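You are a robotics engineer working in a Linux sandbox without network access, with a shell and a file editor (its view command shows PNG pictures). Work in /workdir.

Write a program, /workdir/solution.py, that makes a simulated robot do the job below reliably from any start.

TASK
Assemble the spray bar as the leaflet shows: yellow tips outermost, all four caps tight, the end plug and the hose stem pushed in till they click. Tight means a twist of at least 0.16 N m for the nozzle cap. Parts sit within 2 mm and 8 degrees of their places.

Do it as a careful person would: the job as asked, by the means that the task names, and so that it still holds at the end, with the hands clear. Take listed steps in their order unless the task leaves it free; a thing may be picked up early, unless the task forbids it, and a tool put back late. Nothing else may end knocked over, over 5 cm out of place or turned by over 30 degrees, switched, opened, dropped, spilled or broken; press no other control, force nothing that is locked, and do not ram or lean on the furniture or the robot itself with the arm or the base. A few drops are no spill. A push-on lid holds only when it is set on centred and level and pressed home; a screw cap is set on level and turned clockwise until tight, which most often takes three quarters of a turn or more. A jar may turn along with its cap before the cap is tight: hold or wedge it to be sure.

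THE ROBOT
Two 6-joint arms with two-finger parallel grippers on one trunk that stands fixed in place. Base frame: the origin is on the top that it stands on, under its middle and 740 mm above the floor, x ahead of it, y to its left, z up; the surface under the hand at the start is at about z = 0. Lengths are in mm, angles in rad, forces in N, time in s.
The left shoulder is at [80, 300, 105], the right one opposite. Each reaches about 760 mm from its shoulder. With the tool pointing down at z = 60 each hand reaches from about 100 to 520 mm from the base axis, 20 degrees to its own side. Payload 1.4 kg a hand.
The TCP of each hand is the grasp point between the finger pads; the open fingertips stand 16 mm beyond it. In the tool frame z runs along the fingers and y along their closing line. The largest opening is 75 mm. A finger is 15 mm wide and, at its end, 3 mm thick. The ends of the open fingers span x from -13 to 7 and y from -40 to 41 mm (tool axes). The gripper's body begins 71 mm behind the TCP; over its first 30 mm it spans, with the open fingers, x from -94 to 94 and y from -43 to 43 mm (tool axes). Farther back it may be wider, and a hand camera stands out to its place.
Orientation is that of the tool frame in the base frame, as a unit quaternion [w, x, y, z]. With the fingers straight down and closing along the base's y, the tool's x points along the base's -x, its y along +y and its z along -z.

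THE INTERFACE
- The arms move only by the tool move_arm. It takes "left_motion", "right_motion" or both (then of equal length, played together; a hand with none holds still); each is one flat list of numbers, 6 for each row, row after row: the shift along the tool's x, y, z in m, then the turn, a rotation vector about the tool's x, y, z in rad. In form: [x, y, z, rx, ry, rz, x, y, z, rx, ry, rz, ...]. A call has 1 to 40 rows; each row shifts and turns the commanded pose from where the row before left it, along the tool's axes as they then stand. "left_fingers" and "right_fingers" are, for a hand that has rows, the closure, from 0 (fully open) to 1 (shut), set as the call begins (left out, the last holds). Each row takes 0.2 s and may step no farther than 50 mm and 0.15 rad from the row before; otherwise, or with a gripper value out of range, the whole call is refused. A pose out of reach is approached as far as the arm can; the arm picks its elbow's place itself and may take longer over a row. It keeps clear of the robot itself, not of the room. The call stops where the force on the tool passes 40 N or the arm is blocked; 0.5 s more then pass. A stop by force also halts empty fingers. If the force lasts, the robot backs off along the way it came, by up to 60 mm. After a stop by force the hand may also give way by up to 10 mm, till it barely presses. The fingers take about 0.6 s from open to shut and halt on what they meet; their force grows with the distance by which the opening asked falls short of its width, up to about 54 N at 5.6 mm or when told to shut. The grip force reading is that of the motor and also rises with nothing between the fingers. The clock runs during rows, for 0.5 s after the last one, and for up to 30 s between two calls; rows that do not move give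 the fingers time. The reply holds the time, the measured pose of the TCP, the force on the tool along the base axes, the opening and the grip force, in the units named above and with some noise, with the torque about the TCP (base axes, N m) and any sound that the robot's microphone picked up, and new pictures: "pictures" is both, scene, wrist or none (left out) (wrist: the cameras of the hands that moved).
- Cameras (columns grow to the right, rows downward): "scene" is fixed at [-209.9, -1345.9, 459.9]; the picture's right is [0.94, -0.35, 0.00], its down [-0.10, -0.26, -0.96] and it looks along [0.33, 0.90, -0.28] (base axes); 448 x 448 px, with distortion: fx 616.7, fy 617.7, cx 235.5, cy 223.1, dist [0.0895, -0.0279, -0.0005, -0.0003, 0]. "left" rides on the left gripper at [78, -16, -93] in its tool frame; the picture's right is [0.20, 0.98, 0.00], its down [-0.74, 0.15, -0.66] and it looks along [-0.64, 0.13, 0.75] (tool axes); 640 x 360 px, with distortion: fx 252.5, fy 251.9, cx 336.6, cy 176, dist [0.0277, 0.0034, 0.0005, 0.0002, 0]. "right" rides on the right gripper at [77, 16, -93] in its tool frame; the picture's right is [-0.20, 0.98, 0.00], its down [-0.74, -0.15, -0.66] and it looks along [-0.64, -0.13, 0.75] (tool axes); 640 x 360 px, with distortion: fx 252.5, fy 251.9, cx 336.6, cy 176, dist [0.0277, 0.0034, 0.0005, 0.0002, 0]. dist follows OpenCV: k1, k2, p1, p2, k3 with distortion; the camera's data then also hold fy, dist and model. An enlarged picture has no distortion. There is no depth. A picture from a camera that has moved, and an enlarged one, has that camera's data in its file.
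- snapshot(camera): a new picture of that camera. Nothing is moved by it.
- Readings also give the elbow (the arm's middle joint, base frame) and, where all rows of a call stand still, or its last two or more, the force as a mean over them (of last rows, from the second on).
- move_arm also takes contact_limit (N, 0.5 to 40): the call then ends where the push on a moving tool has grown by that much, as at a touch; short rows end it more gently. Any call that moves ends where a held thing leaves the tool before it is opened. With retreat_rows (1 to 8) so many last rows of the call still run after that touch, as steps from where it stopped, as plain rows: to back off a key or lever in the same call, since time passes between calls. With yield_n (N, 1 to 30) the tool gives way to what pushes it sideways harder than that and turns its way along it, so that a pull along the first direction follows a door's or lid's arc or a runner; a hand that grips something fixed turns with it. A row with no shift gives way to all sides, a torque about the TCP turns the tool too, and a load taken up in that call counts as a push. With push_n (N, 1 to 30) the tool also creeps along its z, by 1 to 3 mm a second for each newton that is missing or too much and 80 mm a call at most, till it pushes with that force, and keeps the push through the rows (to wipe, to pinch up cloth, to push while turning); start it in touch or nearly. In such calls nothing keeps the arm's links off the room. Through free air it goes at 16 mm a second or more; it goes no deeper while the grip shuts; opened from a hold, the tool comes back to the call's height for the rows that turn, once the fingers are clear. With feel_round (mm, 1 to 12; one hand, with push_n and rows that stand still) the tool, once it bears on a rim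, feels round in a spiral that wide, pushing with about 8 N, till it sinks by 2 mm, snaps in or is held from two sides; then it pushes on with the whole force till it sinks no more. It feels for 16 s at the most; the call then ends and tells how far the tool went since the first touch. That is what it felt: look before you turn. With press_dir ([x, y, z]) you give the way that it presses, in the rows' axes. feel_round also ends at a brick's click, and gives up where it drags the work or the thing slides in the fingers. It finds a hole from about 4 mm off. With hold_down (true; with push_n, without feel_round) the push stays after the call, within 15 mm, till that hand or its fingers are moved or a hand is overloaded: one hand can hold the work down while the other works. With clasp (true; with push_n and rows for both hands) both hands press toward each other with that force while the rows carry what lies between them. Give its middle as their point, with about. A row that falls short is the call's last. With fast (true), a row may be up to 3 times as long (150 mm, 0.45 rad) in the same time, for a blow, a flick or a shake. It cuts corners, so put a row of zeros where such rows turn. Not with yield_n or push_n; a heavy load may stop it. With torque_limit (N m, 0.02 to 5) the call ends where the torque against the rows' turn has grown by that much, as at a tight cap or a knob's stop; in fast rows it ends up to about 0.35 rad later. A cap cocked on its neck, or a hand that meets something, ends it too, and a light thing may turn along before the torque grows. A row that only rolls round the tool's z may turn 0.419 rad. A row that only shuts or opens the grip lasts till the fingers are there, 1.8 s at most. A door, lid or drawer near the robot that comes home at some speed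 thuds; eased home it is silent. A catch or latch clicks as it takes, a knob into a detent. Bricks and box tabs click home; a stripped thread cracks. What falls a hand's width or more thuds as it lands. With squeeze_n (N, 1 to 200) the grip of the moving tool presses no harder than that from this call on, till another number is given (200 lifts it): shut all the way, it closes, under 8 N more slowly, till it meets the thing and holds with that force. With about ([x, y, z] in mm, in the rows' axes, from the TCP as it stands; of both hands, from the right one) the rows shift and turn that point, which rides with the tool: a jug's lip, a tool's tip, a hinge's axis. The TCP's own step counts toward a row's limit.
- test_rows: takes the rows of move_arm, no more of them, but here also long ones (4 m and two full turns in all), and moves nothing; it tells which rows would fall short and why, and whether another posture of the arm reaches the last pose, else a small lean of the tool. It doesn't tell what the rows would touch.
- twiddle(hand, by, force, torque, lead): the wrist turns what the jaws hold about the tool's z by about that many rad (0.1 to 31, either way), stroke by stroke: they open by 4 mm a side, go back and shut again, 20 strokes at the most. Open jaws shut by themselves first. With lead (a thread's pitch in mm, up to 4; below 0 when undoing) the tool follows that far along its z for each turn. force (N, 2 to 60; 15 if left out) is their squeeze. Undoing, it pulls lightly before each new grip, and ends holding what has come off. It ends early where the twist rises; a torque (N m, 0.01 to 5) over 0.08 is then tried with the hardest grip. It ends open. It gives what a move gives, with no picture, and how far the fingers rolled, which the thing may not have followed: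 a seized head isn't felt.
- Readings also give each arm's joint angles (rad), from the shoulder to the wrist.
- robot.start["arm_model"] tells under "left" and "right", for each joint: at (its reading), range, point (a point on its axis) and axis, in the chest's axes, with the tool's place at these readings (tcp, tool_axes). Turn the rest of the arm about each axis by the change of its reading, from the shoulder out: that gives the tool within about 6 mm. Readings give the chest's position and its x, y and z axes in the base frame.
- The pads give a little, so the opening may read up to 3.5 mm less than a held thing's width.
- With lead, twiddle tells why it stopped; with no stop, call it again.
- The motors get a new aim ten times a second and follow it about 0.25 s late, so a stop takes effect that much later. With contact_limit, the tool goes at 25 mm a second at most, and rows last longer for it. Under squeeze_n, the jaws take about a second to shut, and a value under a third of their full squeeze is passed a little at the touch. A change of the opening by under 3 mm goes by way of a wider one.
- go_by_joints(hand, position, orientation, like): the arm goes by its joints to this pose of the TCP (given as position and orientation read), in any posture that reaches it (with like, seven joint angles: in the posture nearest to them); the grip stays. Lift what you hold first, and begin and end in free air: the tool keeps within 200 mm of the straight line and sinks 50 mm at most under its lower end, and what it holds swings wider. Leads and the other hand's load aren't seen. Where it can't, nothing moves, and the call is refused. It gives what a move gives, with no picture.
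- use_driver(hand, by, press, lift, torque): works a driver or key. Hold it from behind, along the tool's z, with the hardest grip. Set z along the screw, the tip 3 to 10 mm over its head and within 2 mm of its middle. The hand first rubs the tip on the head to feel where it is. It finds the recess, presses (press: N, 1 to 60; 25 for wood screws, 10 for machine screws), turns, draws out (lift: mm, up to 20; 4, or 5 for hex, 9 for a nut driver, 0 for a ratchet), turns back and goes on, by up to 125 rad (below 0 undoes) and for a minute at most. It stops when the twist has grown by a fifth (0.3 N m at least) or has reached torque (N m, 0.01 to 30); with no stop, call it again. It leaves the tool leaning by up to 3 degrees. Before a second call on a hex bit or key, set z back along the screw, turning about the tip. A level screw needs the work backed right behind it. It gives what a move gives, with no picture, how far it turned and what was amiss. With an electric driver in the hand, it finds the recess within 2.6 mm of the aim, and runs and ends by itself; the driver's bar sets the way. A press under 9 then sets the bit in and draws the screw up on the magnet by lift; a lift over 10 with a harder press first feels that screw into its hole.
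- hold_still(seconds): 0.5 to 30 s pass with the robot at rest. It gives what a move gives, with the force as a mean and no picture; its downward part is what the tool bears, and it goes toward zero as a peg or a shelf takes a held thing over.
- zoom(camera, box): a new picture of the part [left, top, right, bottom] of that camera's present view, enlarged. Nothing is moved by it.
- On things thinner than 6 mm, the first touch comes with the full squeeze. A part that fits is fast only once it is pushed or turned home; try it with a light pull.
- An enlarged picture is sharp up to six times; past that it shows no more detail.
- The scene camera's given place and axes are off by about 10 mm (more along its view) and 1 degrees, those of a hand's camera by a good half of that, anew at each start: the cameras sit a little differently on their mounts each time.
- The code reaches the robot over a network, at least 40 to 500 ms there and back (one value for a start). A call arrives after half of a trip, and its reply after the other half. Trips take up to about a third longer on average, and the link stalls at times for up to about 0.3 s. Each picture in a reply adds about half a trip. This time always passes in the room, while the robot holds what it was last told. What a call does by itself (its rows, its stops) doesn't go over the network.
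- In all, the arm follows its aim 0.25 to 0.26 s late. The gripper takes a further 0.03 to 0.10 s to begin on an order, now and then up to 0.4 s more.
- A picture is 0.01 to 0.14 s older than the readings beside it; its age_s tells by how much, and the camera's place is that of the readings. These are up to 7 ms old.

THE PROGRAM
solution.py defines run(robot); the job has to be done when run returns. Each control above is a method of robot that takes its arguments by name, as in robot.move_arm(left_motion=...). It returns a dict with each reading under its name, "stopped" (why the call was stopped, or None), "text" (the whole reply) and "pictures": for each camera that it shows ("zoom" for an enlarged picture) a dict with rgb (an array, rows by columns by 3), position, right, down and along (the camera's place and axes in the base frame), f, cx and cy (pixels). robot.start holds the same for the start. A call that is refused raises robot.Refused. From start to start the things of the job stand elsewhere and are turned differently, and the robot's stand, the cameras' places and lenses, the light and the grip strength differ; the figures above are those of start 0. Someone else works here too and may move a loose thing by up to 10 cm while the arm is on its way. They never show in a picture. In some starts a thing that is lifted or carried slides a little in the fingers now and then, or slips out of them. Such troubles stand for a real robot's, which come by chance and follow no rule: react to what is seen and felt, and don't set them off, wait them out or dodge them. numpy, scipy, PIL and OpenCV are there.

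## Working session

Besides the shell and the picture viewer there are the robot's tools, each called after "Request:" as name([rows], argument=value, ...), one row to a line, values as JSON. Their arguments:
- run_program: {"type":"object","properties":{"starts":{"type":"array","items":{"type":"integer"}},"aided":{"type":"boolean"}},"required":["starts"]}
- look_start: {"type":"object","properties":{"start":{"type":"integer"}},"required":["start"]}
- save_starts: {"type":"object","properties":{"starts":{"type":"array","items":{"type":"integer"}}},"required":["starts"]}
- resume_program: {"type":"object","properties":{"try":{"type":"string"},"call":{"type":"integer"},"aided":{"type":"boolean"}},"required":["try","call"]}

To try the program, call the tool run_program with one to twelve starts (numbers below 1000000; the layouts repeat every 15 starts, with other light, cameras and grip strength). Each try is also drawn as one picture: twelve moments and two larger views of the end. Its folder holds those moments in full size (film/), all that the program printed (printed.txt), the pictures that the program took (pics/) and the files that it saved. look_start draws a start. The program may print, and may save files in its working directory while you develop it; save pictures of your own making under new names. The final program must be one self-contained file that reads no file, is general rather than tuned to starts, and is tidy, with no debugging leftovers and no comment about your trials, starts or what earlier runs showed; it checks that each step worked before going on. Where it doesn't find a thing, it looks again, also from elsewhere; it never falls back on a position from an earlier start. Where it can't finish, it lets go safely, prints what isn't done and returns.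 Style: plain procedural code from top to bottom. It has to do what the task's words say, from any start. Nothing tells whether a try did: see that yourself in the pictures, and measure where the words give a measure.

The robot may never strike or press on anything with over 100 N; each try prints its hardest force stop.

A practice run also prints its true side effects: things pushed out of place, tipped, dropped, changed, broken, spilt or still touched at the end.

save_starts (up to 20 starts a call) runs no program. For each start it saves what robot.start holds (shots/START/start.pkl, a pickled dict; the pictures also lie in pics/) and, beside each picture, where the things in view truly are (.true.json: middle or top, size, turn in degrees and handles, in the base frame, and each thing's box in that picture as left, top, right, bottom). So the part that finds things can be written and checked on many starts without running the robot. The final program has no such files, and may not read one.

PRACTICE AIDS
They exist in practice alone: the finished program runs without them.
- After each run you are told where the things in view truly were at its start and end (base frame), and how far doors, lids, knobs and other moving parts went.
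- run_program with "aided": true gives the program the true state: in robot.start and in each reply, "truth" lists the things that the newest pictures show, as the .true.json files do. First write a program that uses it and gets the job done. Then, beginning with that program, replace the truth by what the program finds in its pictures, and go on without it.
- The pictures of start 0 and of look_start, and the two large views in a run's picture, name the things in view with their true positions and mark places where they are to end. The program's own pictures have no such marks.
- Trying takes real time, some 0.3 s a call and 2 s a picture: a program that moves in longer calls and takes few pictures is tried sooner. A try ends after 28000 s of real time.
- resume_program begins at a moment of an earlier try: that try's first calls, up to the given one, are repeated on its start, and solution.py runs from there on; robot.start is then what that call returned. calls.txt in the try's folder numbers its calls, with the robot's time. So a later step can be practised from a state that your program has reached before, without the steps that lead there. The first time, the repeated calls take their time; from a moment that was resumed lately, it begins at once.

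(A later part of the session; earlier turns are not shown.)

```bash
cd /workdir; cat src/40_calibration.py src/55_room.py src/75_handle.py src/90_main.py
```

```text
# ---------------------------------------------------------------- calibration
# The readings come from the motors. Per arm, these numbers turn them into the true pose of the hand:
# joint offsets (6), sag per N m of gravity (5), shift of the arm (3), its tilt (2), shift and turn of the
# camera on its mount (3 + 3).

CAMERA_PLACE = {'left': np.array([77.8, -16., -94.2]), 'right': np.array([76.7, 16., -91.4])}
ERROR_SD = np.r_[[0.009] * 3, [0.04] * 3, 0.0007, 0.0007, [0.005] * 3, 10., 4., 3., [0.006] * 2, [5.] * 3, [0.008] * 3]
SAG, SHIFT, TILT, MOUNT, MOUNT_TURN = slice(6, 11), slice(11, 14), slice(14, 16), slice(16, 19), slice(19, 22)


def camera_axes(hand):
    s = SIDE[hand]
    given = np.array([[0.203 * s, 0.979, 0.], [-0.7385, 0.153 * s, -0.657], [-0.643, 0.1335 * s, 0.754]])
    return Rotation.from_matrix(given.T).as_matrix()


def joint_lines(hand, q):
    """A point on each joint's axis, the axes, and the torque that gravity puts on each joint (N m)."""
    shoulder, elbow, wrist, neck, _, axes = arm_chain(hand, q)
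    across = rot_z(q[0])[:, 1]
    points = np.array([arm_foot(hand), shoulder, elbow, wrist, neck, neck])
    lines = np.array([UP, across, across, across, rot_z(q[0]) @ rot_y(q[1] + q[2] + q[3])[:, 0], axes[:, 2]])
    weights = np.array([12., 10., 4., 4., 8.])
    centres = np.array([(shoulder + elbow) / 2, (elbow + wrist) / 2, wrist, neck, neck + axes @ [10., 0., 60.]])
    torque = [lines[j] @ np.cross(weights[k:] @ (centres[k:] - points[j]), -UP) / 1000
              for j, k in enumerate((0, 0, 1, 3, 4, 4))]
    return points, lines, np.array(torque)


def true_hand(hand, errors, q):
    """The true pose of the hand at the read joint angles q."""
    position, axes = forward(hand, q + errors[:6] + np.r_[0, errors[SAG]] * joint_lines(hand, q)[2])
    tilt = turn(np.r_[errors[TILT], 0])
    return arm_foot(hand) + tilt @ (position - arm_foot(hand)) + errors[SHIFT], tilt @ axes


def true_camera(hand, errors, q):
    position, axes = true_hand(hand, errors, q)
    return position + axes @ (CAMERA_PLACE[hand] + errors[MOUNT]), axes @ turn(errors[MOUNT_TURN]) @ camera_axes(hand)


def camera_slopes(hand, q):
    """How the camera shifts and turns (two 3 x n matrices) with each of the arm's errors."""
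    points, lines, torque = joint_lines(hand, q)
    position, axes = forward(hand, q)
    place = position + axes @ CAMERA_PLACE[hand]
    shift, spin = np.zeros((3, len(ERROR_SD))), np.zeros((3, len(ERROR_SD)))
    shift[:, :6], spin[:, :6] = np.cross(lines, place - points).T, lines.T
    shift[:, SAG], spin[:, SAG] = shift[:, 1:6] * torque[1:], spin[:, 1:6] * torque[1:]
    shift[:, SHIFT] = np.eye(3)
    shift[:, TILT], spin[:, TILT] = np.cross(np.eye(3)[:2], place - arm_foot(hand)).T, np.eye(3)[:, :2]
    shift[:, MOUNT], spin[:, MOUNT_TURN] = axes, axes
    return shift, spin




# ---------------------------------------------------------------- keeping clear
# A solid is a box whose edges along z are rounded: middle, axes, half sizes, radius.

def block(origin, axes, x, y, z, radius=1.):
    low, high = np.array([x, y, z], float).T
    return origin + axes @ (low + high) / 2, axes, (high - low) / 2 - [radius, radius, 0], radius


def post(origin, axes, radius, low, high):
    return block(origin, axes, (-radius, radius), (-radius, radius), (low, high), radius)


def fixed_solids(job):
    """The table, the robot's pole and feet, the bar with its racks, and the leaflet."""
    zero, square = np.zeros(3), np.eye(3)
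    solids = [block(zero, square, (-900, 900), (-1500, 1500), (-200, 0)), post(zero, square, 48, 0, 65),
              post(90 * UP, rot_y(-0.33), 28, -40, 800)]
    for hand in SIDE:
        foot = (arm_foot(hand) + job['errors'][hand][SHIFT]) * [1, 1, 0]
        solids += [block(foot, square, (-37, 37), (-101, 101), (-50, 4)), post(foot, square, 58, 0, 125)]
    bar = job['bar']
    solids += [block(*bar, (-31, 31), (-124, 124), (-50, 7)), block(*bar, (-12.5, 12.5), (-150, 150), (27.5, 52.5))]
    solids.append(post(bar[0] + 40 * UP, bar[1] @ rot_x(HALF), 11.2, -165.5, 165.5))
    solids += [post(bar[0] + bar[1] @ place, square, 12, -24, 0) for place in SOCKET_PLACES]
    for side, height in ((1, 28), (-1, 16)):
        solids += [block(*bar, (-22, 22), (78 * side - 6, 78 * side + 6), (0, 59)),
                   block(*bar, (-136, -104), (125 * side - 92, 125 * side + 92), (-50, height)),
                   block(*bar, (-132, -108), (125 * side - 114, 125 * side + 114), (-50, 5))]
    return solids + [block(*job['leaflet'], (-16, 150), (-226, 226), (-20, 345))]


def part_solids(part):
    if not part['known'] and (part['kind'] == 'cap' or not is_upright(part)):
        return [post(middle_of(part) * [1, 1, 0], np.eye(3), 21 if part['kind'] == 'cap' else 27, 0, 22)]
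    solids = []
    for piece in SHAPE[part['kind']]:
        low, high = piece.min(0), piece.max(0)
        radius = np.linalg.norm(piece[:, :2], axis=1).max()
        solids.append(block(part['position'], part['axes'], *zip(low, high)) if len(piece) == 8
                      else post(part['position'], part['axes'], radius, low[2], high[2]))
    return solids


def room(job, without=None):
    """All solids but those of one part, as arrays."""
    solids = fixed_solids(job) + [s for part in job['parts'] if part is not without for s in part_solids(part)]
    return [np.array(column) for column in zip(*solids)]


def distances(solids, points):
    middle, axes, half, radius = solids
    over = np.abs((points[None] - middle[:, None]) @ axes) - half[:, None]
    flat = np.hypot(np.maximum(over[..., 0], 0), np.maximum(over[..., 1], 0)) - radius[:, None]
    return np.hypot(np.maximum(flat, 0), np.maximum(over[..., 2], 0)) + np.minimum(np.maximum(flat, over[..., 2]), 0)


def clearance(solids, balls):
    """The least gap between the solids and these balls (x, y, z, radius)."""
    middle = balls[:, :3].mean(0)
    span = (np.linalg.norm(balls[:, :3] - middle, axis=1) + balls[:, 3]).max()
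    near = distances(solids, middle[None])[:, 0] < span + 40
    return min(40., (distances([column[near] for column in solids], balls[:, :3]) - balls[:, 3]).min(initial=40.))


def hidden_by(view, solids, point):
    """The mask of those solids that stand on the camera's side of a point."""
    rows, columns = view['size']
    pixels, mask = np.mgrid[:rows, :columns].reshape(2, -1).T[:, ::-1], np.zeros(rows * columns, bool)
    gap = distances(solids, point + np.vstack([np.zeros(3), np.eye(3)]))
    in_front = (gap[:, 0] > 3) & (gap[:, 0] < 90) & ((gap[:, 1:] - gap[:, :1]) @ (view['place'] - point) < -gap[:, 0])
    for middle, axes, half, radius in zip(*(column[in_front] for column in solids)):
        rim = round_piece((radius + 1, -half[2] - 1), (radius + 1, half[2] + 1), sides=16, phase=np.pi / 16)
        corners = (rim + np.sign(rim) * half * [1, 1, 0]) @ axes.T + middle
        depth = (corners - view['place']) @ view['axes'][:, 2] - 15
        cuts = [a + (b - a) * da / (da - db) for a, da in zip(corners, depth) for b, db in zip(corners, depth) if da > 0 > db]
        if depth.max() > 0:
            mask |= inside_hull(hull_of(view, np.vstack([corners[depth > 0], *cuts]))[1], pixels, 0)
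    return np.uint8(mask.reshape(rows, columns))


def view_past(job, hand, points, border, middle, without):
    """An enlarged view in which is marked what known things hide of the one with that middle."""
    view = close_up(job, hand, points, border)
    solids = room(dict(job, parts=[part for part in job['parts'] if part['known']]), without)
    view['hidden'] = hidden_by(view, solids, middle)
    return view


def finger_balls():
    balls = []
    for z in (16, 12, 7, 1, -6, -13, -23, -34, -46, -58):
        front, thick = (np.interp(-z, [-cut[0] for cut in FINGER], [cut[k] for cut in FINGER]) for k in (1, 3))
        back = np.interp(-z, (-16, 12.9, 71), (-6.3, -30, -92))
        spare = max(0., -z) / 12
        for x in np.linspace(back, front, int((front - back) / (4 + 2 * spare)) + 2):
            balls += [(x, 0, z, spare), (x, np.interp(x, (back, front), (min(thick, 8), thick)), z, spare)]
    return np.array(balls)


FINGER_BALLS = finger_balls()
BODY_BALLS = np.array([(x, y, -80, 24) for x in (-76, -40, -4) for y in (-42, 0, 42)]
                      + [(-44, 0, -120, 38), (-44, 0, -166, 40), (20, 0, -112, 18), (52, 0, -112, 18)], float)


def hand_balls(hand, opening, held=None):
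    """The hand, and what it holds, as balls in the tool's frame."""
    finger = FINGER_BALLS + [0, opening / 2, 0, 0]
    balls = [finger, finger * [1, -1, 1, 1], BODY_BALLS, [(86, -16 * SIDE[hand], -102, 27)]]
    if held:
        steps = np.arange(4, LENGTH[held['kind']], 7)[:, None]
        position, axes = held['in hand']
        balls.append(np.c_[position + steps * axes[:, 2], np.full(len(steps), 21. if held['kind'] == 'cap' else 11.)])
    return np.vstack(balls)


def arm_clearance(job, solids, hand, q, balls):
    """The least gap round an arm at the joint angles q."""
    errors = job['errors'][hand]
    position, axes = true_hand(hand, errors, q)
    _, elbow, wrist, neck, _, _ = arm_chain(hand, q + errors[:6])
    across = rot_z(q[0]) @ rot_y(q[1] + q[2] + q[3])[:, 0]
    links = np.array([neck - 70 * across, neck, wrist, (2 * wrist + elbow) / 3, (wrist + 2 * elbow) / 3])
    return clearance(solids, np.vstack([np.c_[balls[:, :3] @ axes.T + position, balls[:, 3]],
                                        np.c_[links + errors[SHIFT], np.full(len(links), 42.)]]))


# Shoulder, elbow and wrist angles that carry the hand high over the table.
DETOURS = ((0.2, 1.35, 1.45), (-0.3, 1.7, 1.45), (-0.9, 2.3, 1.45), (0.4, 1.0, 1.2))


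def way_clearance(job, solids, hand, stops, balls):
    path = [q for a, b in zip(stops, stops[1:]) for q in np.linspace(a, b, int(np.abs(b - a).max() / 0.04) + 2)[1:]]
    return min(arm_clearance(job, solids, hand, q, balls) for q in path)


def way_to(job, hand, goal, opening):
    """Joint angles that lead to the goal clear of everything, directly or else over the top."""
    held, start = job['held'][hand], joints_now(job, hand)
    solids, balls = room(job, held), hand_balls(hand, opening, held)
    wanted = min(22., min(arm_clearance(job, solids, hand, q, balls) for q in (start, goal)) - 2)
    ways = [[start, goal]]
    for detour in DETOURS:
        first, last = (np.r_[q[0], detour, HALF, q[5]] for q in (start, goal))
        ways += [[start, (first + last) / 2, goal], [start, last, goal], [start, first, goal], [start, first, last, goal]]
    best = (-np.inf, None)
    for stops in ways:
        best = max(best, (way_clearance(job, solids, hand, stops, balls), stops), key=lambda pair: pair[0])
        if best[0] >= wanted:
            break
    stops = best[1]
    return [start] + [q for a, b in zip(stops, stops[1:]) for q in sweep(hand, a, b)[1:]]


# ---------------------------------------------------------------- moving one hand

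def fingers_to(hand, opening):
    return {hand + '_fingers': float(np.clip(1 - opening / 75, 0, 1))}


def set_fingers(job, hand, opening, **options):
    move(job, **{hand + '_motion': [0.] * 18}, **fingers_to(hand, opening), **options)


def line_to(job, hand, position, axes, step):
    """Joint angles along the straight line from the hand's pose to this one, as far as it is in reach."""
    start, start_axes = hand_pose(job, hand)
    swing = turn_vector(axes @ start_axes.T)
    shares = np.linspace(0, 1, int(max(norm(position - start) / step, norm(swing) / 0.1)) + 2)[1:]
    path = [joints_for(job, hand, start + share * (position - start), turn(share * swing) @ start_axes, -0.15)
            for share in shares]
    return [joints_now(job, hand), *itertools.takewhile(lambda q: q is not None, path)]


def shift_by(job, hand, shift, step=6.):
    position, axes = hand_pose(job, hand)
    return play(job, {hand: line_to(job, hand, position + shift, axes, step)})


def run_up(job, hand, position, axes, way):
    """Joint angles that end at the pose with every joint moving as it will along way: no slack is left to take up."""
    goal, behind = (joints_for(job, hand, position - back * way, axes, -0.1) for back in (0, 8))
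    if goal is None or behind is None:
        return None
    travel = np.where(goal - behind < -0.001, -1, 1) * np.maximum(np.abs(goal - behind), 0.013)
    return [goal - share * travel for share in (1, 1, 0.6, 0.3, 0.1, 0)]


def approach(job, hand, position, axes, way):
    """Go to a pose close by."""
    tail = run_up(job, hand, position, axes, way)
    if tail:
        play(job, {hand: sweep(hand, joints_now(job, hand), tail[0]) + tail[1:]})


def is_at(job, hand, q):
    return np.abs(joints_now(job, hand) - q).max() < 0.1


def park(job, hand):
    """Take a hand out of the other one's way; a move that ends early, at a joint's end, is taken up again."""
    for _ in range(3):
        if not is_at(job, hand, sided(hand, PARKED)):
            play(job, {hand: way_to(job, hand, sided(hand, PARKED), job['reply'][hand + '_width'])})


def travel(job, hand, position, axes, way, opening=None, onward=0.):
    """Go to a pose from anywhere, provided that the hand can then go onward along way; tell whether it got there."""
    park(job, OTHER[hand])
    tail, last = run_up(job, hand, position, axes, way), joints_for(job, hand, position + onward * way, axes, -0.1)
    if tail is None or last is None:
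        return False
    for _ in range(3):
        path = way_to(job, hand, tail[0], max(job['reply'][hand + '_width'], opening or 0)) + tail[1:]
        if clears_body(job, hand, path + [last]):
            play(job, {hand: path}, **(fingers_to(hand, opening) if opening else {}))
            if is_at(job, hand, tail[-1]):
                return True
        elif is_at(job, hand, sided(hand, PARKED)):
            break
        else:
            park(job, hand)
    note('REFUSED', position, last)  # DEV
    job['refused'][hand].append(last)
    return False


# ---------------------------------------------------------------- taking and letting go

RISE = 25.    # how far the hand rises from a part that it has let go


def is_holding(job, hand):
    part = job['held'][hand]
    return part is not None and HOLD[part['kind']][1] - 7 < job['reply'][hand + '_width'] < HOLD[part['kind']][1] + 14


def note_miss(job, hand, point):
    job['misses'].append((point, hand_pose(job, hand)[1]))
    note('MISS')  # DEV


def close_on(job, hand, part, squeeze):
    """Grip the part and note how it sits in the hand; tell whether the fingers met it."""
    set_fingers(job, hand, 0, squeeze_n=squeeze)
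    position, axes = relative(hand_pose(job, hand), (part['position'], part['axes']))
    if part['kind'] in ('filter', 'tip'):
        axes = axes @ rot_z(np.arctan2(-axes[1, 0], axes[1, 1]))
    part['in hand'] = position - [0, position[1] + HOLD[part['kind']][0] * axes[1, 2], 0], axes
    job['held'][hand] = part
    note('  gripped', job['reply'][hand + '_width'], job['reply'][hand + '_finger_force'], part['in hand'][0] + HOLD[part['kind']][0] * axes[:, 2])  # DEV
    return is_holding(job, hand)


def let_go(job, hand, rise=RISE):
    part = job['held'][hand]
    set_fingers(job, hand, max(job['reply'][hand + '_width'], HOLD[part['kind']][1]) + 12)
    job['held'][hand] = None
    shift_by(job, hand, rise * UP)


def take(job, part, plan):
    """From above the part: line up, go down, grip and lift. Tells whether the part is in the hand."""
    hand, grip = plan['hand'], (plan['spin'], plan['lean'], -0.5)
    position, axes = tool_on(part, *grip)
    top = np.vstack(placed(SHAPE[part['kind']], part['position'], part['axes']))[:, 2].max()
    rise = max(6., top + 4 - (FINGER_END @ axes.T + position)[:, 2].min()) * UP
    for tries_left in range(4, -1, -1):
        position, axes = tool_on(part, *grip)
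        approach(job, hand, position + rise, axes, -UP)
        if not refit(job, hand, part):
            return False
        miss = tool_on(part, *grip)[0] - hand_pose(job, hand)[0]
        note('  pick miss', miss + rise)  # DEV
        if norm(miss[:2]) < (1.3 if tries_left > 1 else 2.5):
            break
    else:
        return False
    for _ in range(2):
        shift_by(job, hand, miss * UP, 3.)
        if not refit(job, hand, part):
            shift_by(job, hand, rise + 15 * UP)
            return False
        miss = tool_on(part, *grip)[0] - hand_pose(job, hand)[0]
        note('  at grip', miss)  # DEV
        if miss[2] > -1.5:
            break
    if close_on(job, hand, part, 30):
        shift_by(job, hand, 45 * UP)
    if not is_holding(job, hand):
        let_go(job, hand)
    return is_holding(job, hand)


def measure_held(job, view, part):
    """Measure how the part sits between the fingers, where it may have slid; tell whether it was made out."""
    hand, layers = view['hand'], layers_of(part['colour'])
    errors, fingers = job['errors'][hand], finger_shape(job['reply'][hand + '_width'])
    own = dict(view, place=CAMERA_PLACE[hand] + errors[MOUNT], axes=turn(errors[MOUNT_TURN]) @ camera_axes(hand))
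    (position, axes), along = part['in hand'], HOLD[part['kind']][0]
    fit = fit_shape(own, layers, position, axes, (1.5, 1., 1.5), (0.015, 0.02, 0.1), 3.5, fingers)
    if fit['match'] < 0.7:
        best = 1.15 * fit['match'] * fit['seen']
        for x, z, tilt in itertools.product((0, -6, 6), (0, -6, 6), (0, -0.3, 0.3)):
            turned = rot_y(tilt) @ axes
            slid = position + along * (axes[:, 2] - turned[:, 2]) + [x, 0, z]
            trial = fit_shape(own, layers, slid, turned, (4., 1., 4.), (0.03, 0.15, 0.2), 5., fingers)
            middle = trial['position'] + along * trial['axes'][:, 2]
            merit = trial['match'] * trial['seen'] * np.exp(-norm(middle - position - along * axes[:, 2]) / 40)
            if merit > best and -16 < middle[0] < 11 and -8 < middle[2] < 22:
                fit, best = trial, merit
    show(own, 'held', [(layers, fit)], fingers)  # DEV
    note('  held', fit['position'] - position, np.degrees(turn_vector(axes.T @ fit['axes'])), round(fit['match'], 2), round(fit['seen']))  # DEV
    if fit['match'] > 0.5:
        part['in hand'] = fit['position'], fit['axes']
    return fit['match'] > 0.5


def held_pose(job, hand, q=None):
    position, axes = true_hand(hand, job['errors'][hand], joints_now(job, hand) if q is None else q)
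    offset, attitude = job['held'][hand]['in hand']
    return position + axes @ offset, axes @ attitude


def carry(job, hand, goal):
    """Take the held part to where it waits before going in; tell whether it got there."""
    part = job['held'][hand]
    for least in (1., 1., 1., -2., -2.):
        cost, spin = best_setting(job, room(job, part), hand, part['kind'], goal, part['in hand'], least)
        waiting = setting_poses(goal, part['in hand'], spin)[2]
        if cost < np.inf and travel(job, hand, *waiting, -goal['out'], onward=goal['entry'] + 16):
            return is_holding(job, hand)
    return False


def lay_down(job, hand, goal):
    """Lower the held part onto the table under it and let go; one that is to stand is not pressed, lest it topple."""
    part = job['held'][hand]
    position, axes = hand_pose(job, hand)
    own, own_axes = held_pose(job, hand)
    swing = turn(np.cross(own_axes[:, 2], goal['axes'][:, 2]))
    approach(job, hand, goal['position'] + 8 * UP + swing @ (position - own), swing @ axes, -UP)
    own, own_axes = held_pose(job, hand)
    shift_by(job, hand, -(own[2] + lowest_point(part['kind'], own_axes) + (0 if is_upright(goal) else 2)) * UP, 2.5)
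    part['position'], part['axes'] = held_pose(job, hand)
    let_go(job, hand, 40.)
    note('laid down', part['position'], part['axes'][:, 2])  # DEV


def put_aside(job, hand):
    """Lay the held part on the nearest free spot that the hand can reach, in whichever way it can rest."""
    part, here = job['held'][hand], hand_pose(job, hand)[0]
    for tilt in RESTING_TILTS[part['kind']]:
        for goal in table_goals(job, part, tilt, here):
            if best_setting(job, room(job, part), hand, part['kind'], goal, part['in hand'], 4.)[0] < 6:
                if carry(job, hand, goal):
                    lay_down(job, hand, goal)
                return


# ---------------------------------------------------------------- the job
# The leaflet's steps in their order: the colour of the parts and the places that take them.

STEPS = (('green', (0, 1, 2, 3)), ('yellow', (0, 3)), ('red', (1, 2)), ('black', (0, 1, 2, 3)),
         ('orange', ('orange',)), ('blue', ('blue',)))


def open_places(job, colour, places):
    filled = [part['place'] for part in job['parts'] if part['colour'] == colour]
    return [place for place in places if place not in filled]


def loose_parts(job, colour):
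    return [part for part in job['parts'] if part['colour'] == colour and part['place'] is None]


def lose_track(job):
    """Empty the hands and take them away, so that the loose parts are searched for anew."""
    note('LOST', job['reply']['stopped'])  # DEV
    for hand in SIDE:
        if job['held'][hand]:
            let_go(job, hand)
        park(job, hand)
    job['lost'] = True


def look_closer(job, part):
    """Go and see how a part lies."""
    found = viewpoint(job, part)
    if found is None:
        job['misses'].append((middle_of(part), np.eye(3)))
        return lose_track(job)
    hand, pose = found
    if travel(job, hand, *pose, -UP, 50.) and not examine(job, hand, part):
        note_miss(job, hand, middle_of(part))
        lose_track(job)


def fetch(job, part, plan):
    """Pick the part up as planned, if it still lies as was thought; tell whether it is in the hand."""
    hand, thought = plan['hand'], dict(part)
    position, axes = tool_on(part, plan['spin'], plan['lean'])
    if not travel(job, hand, position + 40 * UP, axes, -UP, opening_for(part, plan['spin'], plan['lean']), 42.):
        return False
    if not examine(job, hand, part):
        note_miss(job, hand, middle_of(part))
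        lose_track(job)
        return False
    if part['kind'] == 'cap' and part['axes'][:, 0] @ thought['axes'][:, 0] < 0:
        part['axes'] = part['axes'] @ rot_z(np.pi)
    change = norm(turn_vector(thought['axes'].T @ part['axes']))
    if change > 0.2 or norm(middle_of(part) - middle_of(thought)) > 9 or (part['kind'] == 'cap' and not thought['known']):
        return False
    if not take(job, part, plan):
        note_miss(job, hand, middle_of(part))
        return False
    return True


def set_aside(job, hand, goal):
    """Get rid of a part that didn't get to its goal."""
    if is_holding(job, hand):
        note_miss(job, hand, goal['position'])
        shift_by(job, hand, 15 * goal['out'])
        put_aside(job, hand)
    if job['held'][hand]:
        lose_track(job)


def deliver(job, hand, part, goal):
    """Take the held part to its goal and see that it is well in place there."""
    for _ in range(3):
        if not carry(job, hand, goal) or (goal['place'] is not None and not insert(job, hand, goal)):
            break
        if goal['place'] is None:
            return lay_down(job, hand, goal)
        axes = held_pose(job, hand)[1]
        part.update(position=goal['position'], axes=turn(np.cross(axes[:, 2], goal['out'])) @ axes, place=goal['place'])
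        if part['kind'] == 'cap':
            part['faulty'] = not screw_down(job, hand, part)
            return
        let_go(job, hand)
        seen = seen_at_seat(job, hand, part, goal)
        near = (part['position'] - goal['position']) @ goal['out'] < 3.5 and norm(part['position'] - goal['position']) < 7
        if job['clicked'] if goal['place'] in PORT_PLACES else seen and near:
            return
        note('NOT SEATED')  # DEV
        part['place'] = None
        if not seen or not take_back(job, hand, part, goal):
            return lose_track(job)
    set_aside(job, hand, goal)


def fill(job, colour, places):
    """Fit a part of that colour at each of the places; tell whether all are filled."""
    for _ in range(5 * len(places) + 15):
        free = open_places(job, colour, places)
        if not free:
            break
        if job['lost'] or not loose_parts(job, colour):
            search(job)
        loose = loose_parts(job, colour)
        if not loose:
            break
        part = max(loose, key=lambda p: abs(p['position'][1] - job['bar'][0][1]) - 200 * len(misses_near(job, middle_of(p))) + 900 * p['known'])
        t = time.process_time()  # DEV
        plan = (part['known'] or is_upright(part)) and plan_for(job, part, [goal_for(job, KIND[colour], place) for place in free])
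        note('PLAN', colour, part['position'], part['axes'][:, 2], plan and (round(plan['cost'], 1), plan['hand'], round(plan['spin'], 2), round(plan['lean'], 2), plan['goal']['place'], plan['goal']['position']), round(time.process_time() - t, 1))  # DEV
        if not plan:
            if part['known']:
                job['misses'].append((middle_of(part), np.eye(3)))
            look_closer(job, part)
        elif fetch(job, part, plan):
            deliver(job, plan['hand'], part, plan['goal'])
    return not open_places(job, colour, places) and not any(part.get('faulty') for part in job['parts'])


def new_job(robot):
    start = robot.start
    return dict(robot=robot, reply=start, rounds=0, lens={}, marks=[], parts=[], misses=[], bar=None, lost=False, clicked=False,
                held={hand: None for hand in SIDE}, refused={hand: [] for hand in SIDE},
                mount={hand: relative(read_pose(start, hand), given_pose(start['pictures'][hand])) for hand in SIDE},
                errors={hand: np.zeros(len(ERROR_SD)) for hand in SIDE},
                prior={hand: (np.zeros(len(ERROR_SD)), ERROR_SD.copy()) for hand in SIDE})


def assemble(job):
    if not map_station(job):
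        return
    for colour, places in STEPS:
        if not fill(job, colour, places):
            break
    for hand in SIDE:
        park(job, hand)


def report(job):
    undone = [f'{colour} {KIND[colour]} at {place}' for colour, places in STEPS for place in open_places(job, colour, places)]
    undone += [f"{part['kind']} at {part['place']} is not sure to be home" for part in job['parts'] if part.get('faulty')]
    print('Not done: ' + '; '.join(undone) if undone else 'The spray bar is assembled.')


def run(robot):
    job = new_job(robot)
    try:
        assemble(job)
    except robot.Refused as refusal:
        print('The robot refused a move:', refusal)
        for hand in SIDE:
            set_aside(job, hand, dict(position=hand_pose(job, hand)[0], out=UP))
    report(job)
```

```bash
cd /workdir; cat src/20_shapes.py src/30_pictures.py src/35_spots.py src/45_map.py
```

```text
# ---------------------------------------------------------------- shapes
# A shape is a list of convex pieces, each a cloud of points; z runs along the part's axis.

def round_piece(*rings, sides=40, phase=0.):
    a = phase + np.arange(sides) * 2 * np.pi / sides
    return np.vstack([np.c_[r * np.cos(a), r * np.sin(a), np.full(sides, float(z))] for r, z in rings])


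def box_piece(x, y, z):
    return np.array([[a, b, c] for a in x for b in y for c in z], float)


FINGER = ((16., 5.4, -6.25, 2.8), (-12.9, 7., -28.2, 6.7), (-58., 8., -51., 24.5))  # z, front, back, thickness


def finger_shape(opening):
    cuts = [np.array([(front, 0, z), (back, 0, z), (front, thick, z), (back, 2.8, z)]) + [0, opening / 2, 0]
            for z, front, back, thick in FINGER]
    return [np.vstack(cuts[k:k + 2]) * [1, side, 1] for k in (0, 1) for side in (-1, 1)]


def hexagon(low, high):
    return round_piece((10.9, low), (11.45, low + 0.5), (11.45, high - 0.5), (10.9, high), sides=6, phase=HALF)


# Each part's origin is the middle of the end that goes in first.
FILTER_BODY = round_piece((4.3, 0), (5.15, 0.9), (5.15, 22))
FILTER_RING = round_piece((8.45, 22), (8.75, 22.3), (8.75, 29.45), (8.2, 30))
SHAPE = {
    'filter': [FILTER_BODY, FILTER_RING],
    'tip': [round_piece((2.6, 0), (3.45, 0.85), (3.45, 6)), round_piece((8.4, 5.9), (8.75, 6.25), (8.75, 8.5), (8.4, 8.85)),
            round_piece((5.97, 8.85), (5.97, 19.1), (4.07, 21))],
    'cap': [round_piece((14.7, 0), (14.8, 0.3), (14.85, 21.9)), box_piece((14, 20.8), (-1.85, 1.85), (2.4, 20.9)),
            box_piece((-20.8, -14), (-1.85, 1.85), (2.4, 20.9))],
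    'plug': [round_piece((3.9, 0), (5, 1.1), (5, 13)), hexagon(13, 33)],
    'stem': [round_piece((4.75, 0), (5.92, 1.2), (5.92, 13)), hexagon(13, 33), round_piece((5.1, 33), (5.6, 46), (4.6, 51))]}
SOCKET_NECK = round_piece((11.3, -9.5), (11.3, -24))
PORT = round_piece((11.22, 0), (11.22, -5))
PORT_PIPE = round_piece((10.2, -5), (10.2, -16))
PORT_NOSE = round_piece((10.2, 0), (10.2, 1))
CAP_HOLE = [round_piece((6.7, 22), (6.7, 21.9))]
KIND = {'green': 'filter', 'red': 'tip', 'yellow': 'tip', 'black': 'cap', 'orange': 'plug', 'blue': 'stem'}
LENGTH = {'filter': 30., 'tip': 21., 'cap': 22., 'plug': 33., 'stem': 51.}
RESTING_TILTS = {'filter': (0., 1.41, np.pi), 'tip': (0., 0.8, 1.82, np.pi), 'cap': (0.,), 'plug': (HALF,), 'stem': (HALF,)}

# The bar's frame: the origin on the table under its middle, y toward the orange end.
SOCKET_PLACES = np.array([[0., y, 76.] for y in (-117, -39, 39, 117)])
PORT_PLACES = {'blue': np.array([0., -165.5, 40.]), 'orange': np.array([0., 165.5, 40.])}


def layers_of(colour):
    """The outlines that a part of that colour is known by."""
    if colour == 'green':
        return [([FILTER_RING], 'green', 0, 30)]
    if colour == 'black':
        return [(SHAPE['cap'], 'black', 0, 22), (CAP_HOLE, 'any', 0, 22)]
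    return [(SHAPE[KIND[colour]], colour, 0, 51)]


def placed(shape, position, axes):
    return [piece @ axes.T + position for piece in shape]


def middle_of(part):
    return part['position'] + part['axes'][:, 2] * LENGTH[part['kind']] / 2


def is_upright(part):
    return part['axes'][2, 2] > 0.95


def attitudes_at(tilt, count):
    """The axes of a part that rests at this tilt: for so many headings, unless it stands on end."""
    headings = np.arange(count if np.sin(tilt) > 0.1 else 1) * 2 * np.pi / count
    return [rot_z(heading) @ rot_y(tilt) for heading in headings]


def lowest_point(kind, axes):
    return (np.vstack(SHAPE[kind]) @ axes[2]).min()


def ground_under(part):
    return part['position'][2] + lowest_point(part['kind'], part['axes'])


# ---------------------------------------------------------------- pictures

def white_of(rgb):
    """The colour of the grey table top, which fills most of a wrist picture."""
    pixels = rgb.reshape(-1, 3)[::11].astype(np.float32)
    bright = pixels.mean(1)
    grey = (bright > np.percentile(bright, 45)) & (np.ptp(pixels, axis=1) < 0.25 * bright)
    return np.median(pixels[grey if grey.sum() > 100 else slice(None)], 0)


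def project(view, points):
    d = (np.asarray(points, float) - view['place']) @ view['axes']
    x = d[..., :2] / np.maximum(d[..., 2:], 1.)
    r2 = np.minimum((x * x).sum(-1, keepdims=True), 6.)
    k = view['dist']
    tangential = 2 * x * (x @ [k[3], k[2]])[..., None] + r2 * [k[3], k[2]]
    return (x * (1 + k[0] * r2 + k[1] * r2 * r2) + tangential) * view['f'] + view['centre']


def sight(view, pixel):
    """The direction, in the camera's axes and with z = 1, that a pixel looks in."""
    k = np.array([[view['f'][0], 0, view['centre'][0]], [0, view['f'][1], view['centre'][1]], [0, 0, 1]])
    return np.r_[cv2.undistortPoints(np.array(pixel, float).reshape(1, 1, 2), k, view['dist']).ravel(), 1.]


def on_level(view, pixel, z):
    ray = view['axes'] @ sight(view, pixel)
    return view['place'] + ray * (z - view['place'][2]) / min(ray[2], -1e-3)


def sample(image, pixels):
    return ndimage.map_coordinates(image, [pixels[..., 1], pixels[..., 0]], order=1, mode='nearest')


def in_picture(view, pixels, border=2):
    rows, columns = view['size']
    return np.all((pixels > border) & (pixels < [columns - 1 - border, rows - 1 - border]), -1)


TINT = {'green': (-.5, 1, -.5), 'red': (1, -.5, -.5), 'yellow': (.5, .5, -1), 'brass': (1, 0, -1),
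        'orange': (1, -1.5, .5), 'blue': (-1, 0, 1)}


def tint(view, colour):
    """An image that is high where that colour is and flat over greys; for black, high where it is dark and dull."""
    if colour not in view['cache']:
        rgb = cv2.GaussianBlur(view['rgb'], (0, 0), 0.7)
        if colour == 'lit or shaded green':
            excess = np.maximum(rgb[..., 1] - rgb[..., ::2].max(2), 0)
            view['cache'][colour] = 0.5 * np.tanh(7 * excess / (rgb.mean(2) + 0.03))
        else:
            view['cache'][colour] = rgb @ np.float32(TINT[colour]) if colour in TINT else rgb.min(2) - 2 * rgb.max(2)
    return view['cache'][colour]


def inside_hull(hull, pixels, margin):
    edge = np.roll(hull, -1, 0) - hull
    normal = np.c_[edge[:, 1], -edge[:, 0]] / np.maximum(np.linalg.norm(edge, axis=1, keepdims=True), 1e-9)
    return (pixels @ normal.T - (hull * normal).sum(1)).max(1) < margin


def hull_of(view, points):
    pixels = project(view, points)
    order = cv2.convexHull(pixels.astype(np.float32), returnPoints=False).ravel()
    return order, pixels[order]


def outline(view, shape, position, axes, hiding=(), spacing=None):
    """Points along the silhouette of a shape (in its own frame) and their outward normals in the picture."""
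    hulls = [hull_of(view, piece @ axes.T + position) for piece in shape]
    covers = [hull_of(view, piece)[1] for piece in hiding]
    spacing = spacing or max(1.5, np.ptp(np.vstack([h for _, h in hulls]), axis=0).max() / 35)
    points, normals = [], []
    for i, (piece, (order, hull)) in enumerate(zip(shape, hulls)):
        edge = np.roll(hull, -1, 0) - hull
        length = np.maximum(np.linalg.norm(edge, axis=1), 1e-9)
        ends = np.cumsum(length)
        along = np.arange(spacing / 2, ends[-1], spacing)
        k = np.searchsorted(ends, along)
        share = ((along - ends[k] + length[k]) / length[k])[:, None]
        point = piece[order][k] * (1 - share) + np.roll(piece[order], -1, 0)[k] * share
        pixel = hull[k] + edge[k] * share
        keep = in_picture(view, pixel)
        if 'hidden' in view:
            keep &= sample(view['hidden'], pixel) == 0
        for j, (_, other) in enumerate(hulls):
            if j != i:
                keep &= ~inside_hull(other, pixel, 0.5 * spacing)
        for cover in covers:
            keep &= ~inside_hull(cover, pixel, view['f'][0] / 130)
        points.append(point[keep])
        normals.append((np.c_[edge[:, 1], -edge[:, 0]] / length[:, None])[k][keep])
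    return np.vstack(points), np.vstack(normals)


def find_edges(view, colour, pixels, normals, reach):
    """Along each normal, the offset of the steepest fall of a colour (for 'any': of any change), and its size."""
    step = max(0.5, reach / 20)
    offsets = np.arange(-reach - step, reach + 1.5 * step, step)
    profile = sample(tint(view, colour), pixels[:, None] + normals[:, None] * offsets[:, None])
    fall = ndimage.gaussian_filter1d(profile, max(0.6, 0.6 / step), axis=1, order=1, mode='nearest') / -step
    if colour == 'any':
        fall = np.abs(fall)
    weighted = fall * np.exp(-0.5 * (offsets / reach) ** 2)
    k = weighted[:, 1:-1].argmax(1) + 1
    rows = np.arange(len(k))
    a, b, c = fall[rows, k - 1], fall[rows, k], fall[rows, k + 1]
    fine = np.clip(0.5 * (a - c) / np.minimum(a - 2 * b + c, -1e-9), -0.5, 0.5)
    return offsets[k] + fine * step, b


def fit_shape(view, layers, position, axes, shift_sd, turn_sd, reach=3., hiding=()):
    """Move a pose until its outlines lie on the picture's edges.

    layers holds (shape, colour, lowest z, highest z of the outline to use), the hindmost first. shift_sd (base
    axes) and turn_sd (the part's axes) tell how far the pose may stray. Returns the pose, the share of the
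    outline that lies on an edge (match) and the length of that share in mm (seen)."""
    start, start_axes = position, axes
    position, axes = np.array(position, float), np.array(axes, float)
    scale = view['f'][0] / max((position - view['place']) @ view['axes'][:, 2], 30.)
    weight = 1 / np.r_[np.broadcast_to(shift_sd, 3), np.broadcast_to(turn_sd, 3)] ** 2
    noise = max(0.25, 0.08 * scale)
    for shrink in (1., 0.7, 0.45, 0.3, 0.2, 0.15):
        span = max(reach * shrink * scale, 0.7 * scale, 2.)
        points, normals, offsets, falls = [], [], [], []
        for k, (shape, colour, low, high) in enumerate(layers):
            in_front = [piece for layer in layers[k + 1:] for piece in placed(layer[0], position, axes)]
            point, normal = outline(view, shape, position, axes, [*hiding, *in_front])
            within = (point[:, 2] >= low) & (point[:, 2] <= high)
            point, normal = point[within], normal[within]
            if len(point):
                colour = 'lit or shaded green' if colour == 'green' and shrink > 0.4 else colour
                offset, fall = find_edges(view, colour, project(view, point @ axes.T + position), normal, span)
                points.append(point), normals.append(normal), offsets.append(offset)
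                falls.append(np.clip(fall / np.clip(np.percentile(fall, 70), 0.004, 0.03) * 3, 0, 1) ** 2 * (fall > 0.002))
        if sum(map(len, points)) < 8:
            return dict(position=start, axes=start_axes, match=0., seen=0.)
        points, normals, offsets, falls = map(np.concatenate, (points, normals, offsets, falls))
        pixels = project(view, points @ axes.T + position)
        moved = [points @ axes.T + position + 0.01 * e for e in np.eye(3)]
        moved += [points @ (axes @ turn(1e-3 * e)).T + position for e in np.eye(3)]
        slope = np.stack([((project(view, m) - pixels) * normals).sum(1) for m in moved], 1) / ([0.01] * 3 + [1e-3] * 3)
        strayed = np.r_[position - start, turn_vector(start_axes.T @ axes)]
        change, tolerance = np.zeros(6), max(span / 3, 2.5 * noise)
        for _ in range(4):
            miss = offsets - slope @ change
            trust = falls / (1 + (miss / tolerance) ** 2) ** 2 / noise ** 2 * min(1., 30 / len(miss))
            info = slope.T @ (slope * trust[:, None])
            change = np.linalg.solve(info + np.diag(weight), slope.T @ (trust * offsets) - weight * strayed)
            tolerance = max(0.6 * tolerance, 2.5 * noise)
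        position, axes = position + change[:3], axes @ turn(change[3:])
    good = (np.abs(offsets - slope @ change) < max(0.8, 0.3 * scale)) & (falls > 0.3)
    steps = np.linalg.norm(np.diff(pixels, axis=0), axis=1)
    return dict(position=position, axes=axes, match=float(good.mean()), seen=good.sum() * np.median(steps) / scale)


def colour_blobs(view):
    """Patches of the parts' colours: colour, middle (pixels), area (pixels), outline, whether wholly in view."""
    hue, full, bright = cv2.split(cv2.cvtColor(cv2.GaussianBlur(view['rgb'], (0, 0), 0.6), cv2.COLOR_RGB2HSV))
    lit = bright > 0.1
    masks = {'green': lit & (hue > 100) & (hue < 170) & (full > 0.3),
             'red': lit & ((hue > 340) | (hue < 10)) & (full > 0.45),
             'orange': lit & (hue >= 10) & (hue < 26) & (full > 0.55),
             'yellow': (bright > 0.2) & (hue >= 26) & (hue < 62) & (full > 0.4),
             'blue': lit & (hue > 205) & (hue < 240) & (full > 0.5)}
    found = []
    for colour, mask in masks.items():
        for contour in cv2.findContours(mask.astype(np.uint8), cv2.RETR_EXTERNAL, cv2.CHAIN_APPROX_NONE)[0]:
            if len(contour) < 12:
                continue
            left, top, wide, high = cv2.boundingRect(contour)
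            window = (slice(top, top + high), slice(left, left + wide))
            filled = cv2.drawContours(np.zeros((high, wide), np.uint8), [contour], -1, 1, -1, offset=(-left, -top))
            own = (filled > 0) & mask[window]
            dull = (np.median(hue[window][own]) - 41) / 5 + (np.percentile(full[window][own], 70) - 0.7) / 0.12 <= 0
            rows, columns = np.nonzero(filled)
            found.append(dict(colour='brass' if colour == 'yellow' and dull else colour, area=len(rows),
                              pixel=np.array([columns.mean() + left, rows.mean() + top]), contour=contour[:, 0],
                              whole=bool(in_picture(view, contour[:, 0], 0).all())))
    return found


def blob_size(view, blob, z):
    """The square root of a blob's area in mm, were it at height z."""
    ray = sight(view, blob['pixel'])
    distance = norm(on_level(view, blob['pixel'], z) - view['place'])
    return np.sqrt(blob['area']) * distance / view['f'][0] / norm(ray) ** 1.5


# ---------------------------------------------------------------- the map
# Coloured patches seen from many sides give both the arms' errors and the places of things.

SPOT = {'green': (26., 10., 24.), 'red': (11.5, 10., 24.), 'yellow': (11.5, 10., 24.), 'orange': (11., 17., 34.),
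        'blue': (11., 17., 38.), 'brass': (64.5, 17., 34.)}


def spots_of(view):
    """The blobs of a view that have the size of a part or a socket, each with the way the camera looks at it."""
    spots = []
    for blob in view['blobs']:
        height, least, most = SPOT[blob['colour']]
        ray = unit(sight(view, blob['pixel']))
        if blob['whole'] and (view['axes'] @ ray)[2] < -0.4 and least < blob_size(view, blob, height) < most:
            spots.append(dict(colour=blob['colour'], ray=ray, view=view))
    return spots


def settle_views(errors, views):
    for view in views:
        view['place'], view['axes'] = true_camera(view['hand'], errors[view['hand']], view['q'])


def error_columns(hand):
    return slice(0, len(ERROR_SD)) if hand == 'left' else slice(len(ERROR_SD), 2 * len(ERROR_SD))


def riding_slope(view, point):
    """How a point that rides with the camera moves with the errors of both arms."""
    shift, spin = view['slopes']
    slope = np.zeros((3, 2 * len(ERROR_SD)))
    slope[:, error_columns(view['hand'])] = shift + np.cross(spin.T, point - view['place']).T
    return slope


def spot_place(spot):
    view = spot['view']
    ray = view['axes'] @ spot['ray']
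    return view['place'] + ray * (SPOT[spot['colour']][0] - view['place'][2]) / ray[2]


def rough_errors(views, spots):
    """The errors that draw like-coloured spots of different views together."""
    errors = np.zeros(2 * len(ERROR_SD))
    weight = np.tile(1 / ERROR_SD ** 2, 2)
    pairs = np.array([[a['colour'] == b['colour'] and a['view'] is not b['view'] for a in spots] for b in spots])
    for tolerance in (25, 25, 18, 14, 10, 8, 6, 5, 4, 4):
        settle_views({hand: errors[error_columns(hand)] for hand in SIDE}, views)
        places = np.array([spot_place(spot) for spot in spots])
        rays = places - [spot['view']['place'] for spot in spots]
        slopes = np.array([(np.eye(3) - np.outer(ray, UP) / ray[2])[:2] @ riding_slope(spot['view'], place)
                           for spot, place, ray in zip(spots, places, rays)])
        pull = pairs * np.exp(-0.5 * (np.linalg.norm(places[:, None] - places, axis=2) / tolerance) ** 2)
        total = np.sqrt(pull.sum(1) + 1)
        pull = pull / np.outer(total, total) / (0.3 * tolerance) ** 2
        net = np.diag(pull.sum(1)) - pull
        errors -= np.linalg.solve(sum(slopes[:, k].T @ net @ slopes[:, k] for k in (0, 1)) + np.diag(weight),
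                                  sum(slopes[:, k].T @ net @ places[:, k] for k in (0, 1)) + weight * errors)
    return {hand: errors[error_columns(hand)] for hand in SIDE}


def gather(spots, reach=9.):
    """Groups of like-coloured spots that fall on one place, the best attested first."""
    places = np.array([spot_place(spot) for spot in spots])
    near = (np.linalg.norm(places[:, None] - places, axis=2) < reach) & [[a['colour'] == b['colour'] for a in spots] for b in spots]
    groups = []
    while near.any():
        members = near[near.sum(1).argmax()].copy()
        groups.append([spot for spot, member in zip(spots, members) if member])
        near[members], near[:, members] = False, False
    return groups


def sighting(view, point, info):
    """A point as that view sees it: its place and its information matrix in the camera's axes."""
    return dict(hand=view['hand'], q=view['q'], slopes=view['slopes'], point=(point - view['place']) @ view['axes'],
                info=view['axes'].T @ info @ view['axes'])


def mark_of(group):
    """A landmark from a group of spots."""
    colour, sightings = group[0]['colour'], []
    for spot in group:
        place, view = spot_place(spot), spot['view']
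        sd = np.hypot(0.6, 0.002 * norm(place - view['place'])) * (1 if colour in ('green', 'red', 'yellow') else 2.5)
        ray = view['axes'] @ spot['ray']
        sightings.append(sighting(view, place, (np.eye(3) - np.outer(ray, ray)) / sd ** 2))
    return dict(colour=colour, position=np.median([spot_place(spot) for spot in group], 0), height=SPOT[colour][0],
                height_sd=4. if colour == 'brass' else 1., sightings=sightings)


def adjust(job, rounds):
    """Improve the arms' errors and the landmarks together, from all sightings."""
    size = 2 * len(ERROR_SD)
    for _ in range(rounds):
        errors = np.r_[job['errors']['left'], job['errors']['right']]
        weight = np.concatenate([1 / job['prior'][hand][1] ** 2 for hand in SIDE])
        normal, pull = np.diag(weight), weight * (np.concatenate([job['prior'][hand][0] for hand in SIDE]) - errors)
        cameras, steps = {}, []
        for mark in job['marks']:
            sink = (mark['height'] - mark['position'][2]) / mark['height_sd']
            own = np.diag([1e-4, 1e-4, 1 / mark['height_sd'] ** 2 / (1 + sink * sink / 9) ** 2 + 1e-4])
            own_pull, cross = own @ UP * sink * mark['height_sd'], np.zeros((size, 3))
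            for seen in mark['sightings']:
                if id(seen['q']) not in cameras:
                    cameras[id(seen['q'])] = true_camera(seen['hand'], job['errors'][seen['hand']], seen['q'])
                place, axes = cameras[id(seen['q'])]
                miss, info = place + axes @ seen['point'] - mark['position'], axes @ seen['info'] @ axes.T
                info = info / (1 + miss @ info @ miss / 9) ** 2
                slope = riding_slope(dict(seen, place=place), mark['position'])
                normal, pull = normal + slope.T @ info @ slope, pull - slope.T @ info @ miss
                own, own_pull, cross = own + info, own_pull + info @ miss, cross + slope.T @ info
            mark['spread'] = np.linalg.inv(own)
            normal, pull = normal - cross @ mark['spread'] @ cross.T, pull + cross @ mark['spread'] @ own_pull
            steps.append((own_pull, cross))
        change = np.linalg.solve(normal, pull)
        job['errors'] = {hand: (errors + change)[error_columns(hand)] for hand in SIDE}
        for mark, (own_pull, cross) in zip(job['marks'], steps):
            mark['position'] = mark['position'] + mark['spread'] @ (own_pull + cross.T @ change)


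def measure_mount(job, hand, views):
    """Find the camera's true place on the hand from the outline of the open fingers, which all views share."""
    errors = job['errors'][hand]
    place, axes = CAMERA_PLACE[hand] + errors[MOUNT], turn(errors[MOUNT_TURN]) @ camera_axes(hand)
    steady = np.percentile([tint(view, 'black') for view in views], 25, axis=0).astype(np.float32)
    view = dict(views[0], place=place, axes=axes, cache={'black': steady})
    rail = [box_piece((-100, 12), (-90, 90), (-70, -45))]
    fit = fit_shape(view, [(finger_shape(75.), 'black', -45, 16)], np.zeros(3), np.eye(3), 4., 0.004, 8., rail)
    if fit['match'] > 0.7:
        mean, sd = job['prior'][hand]
        mean[MOUNT], sd[MOUNT] = fit['axes'].T @ (place - fit['position']) - CAMERA_PLACE[hand], 0.5
        mean[MOUNT_TURN], sd[MOUNT_TURN] = turn_vector(fit['axes'].T @ turn(errors[MOUNT_TURN])), 0.003
```

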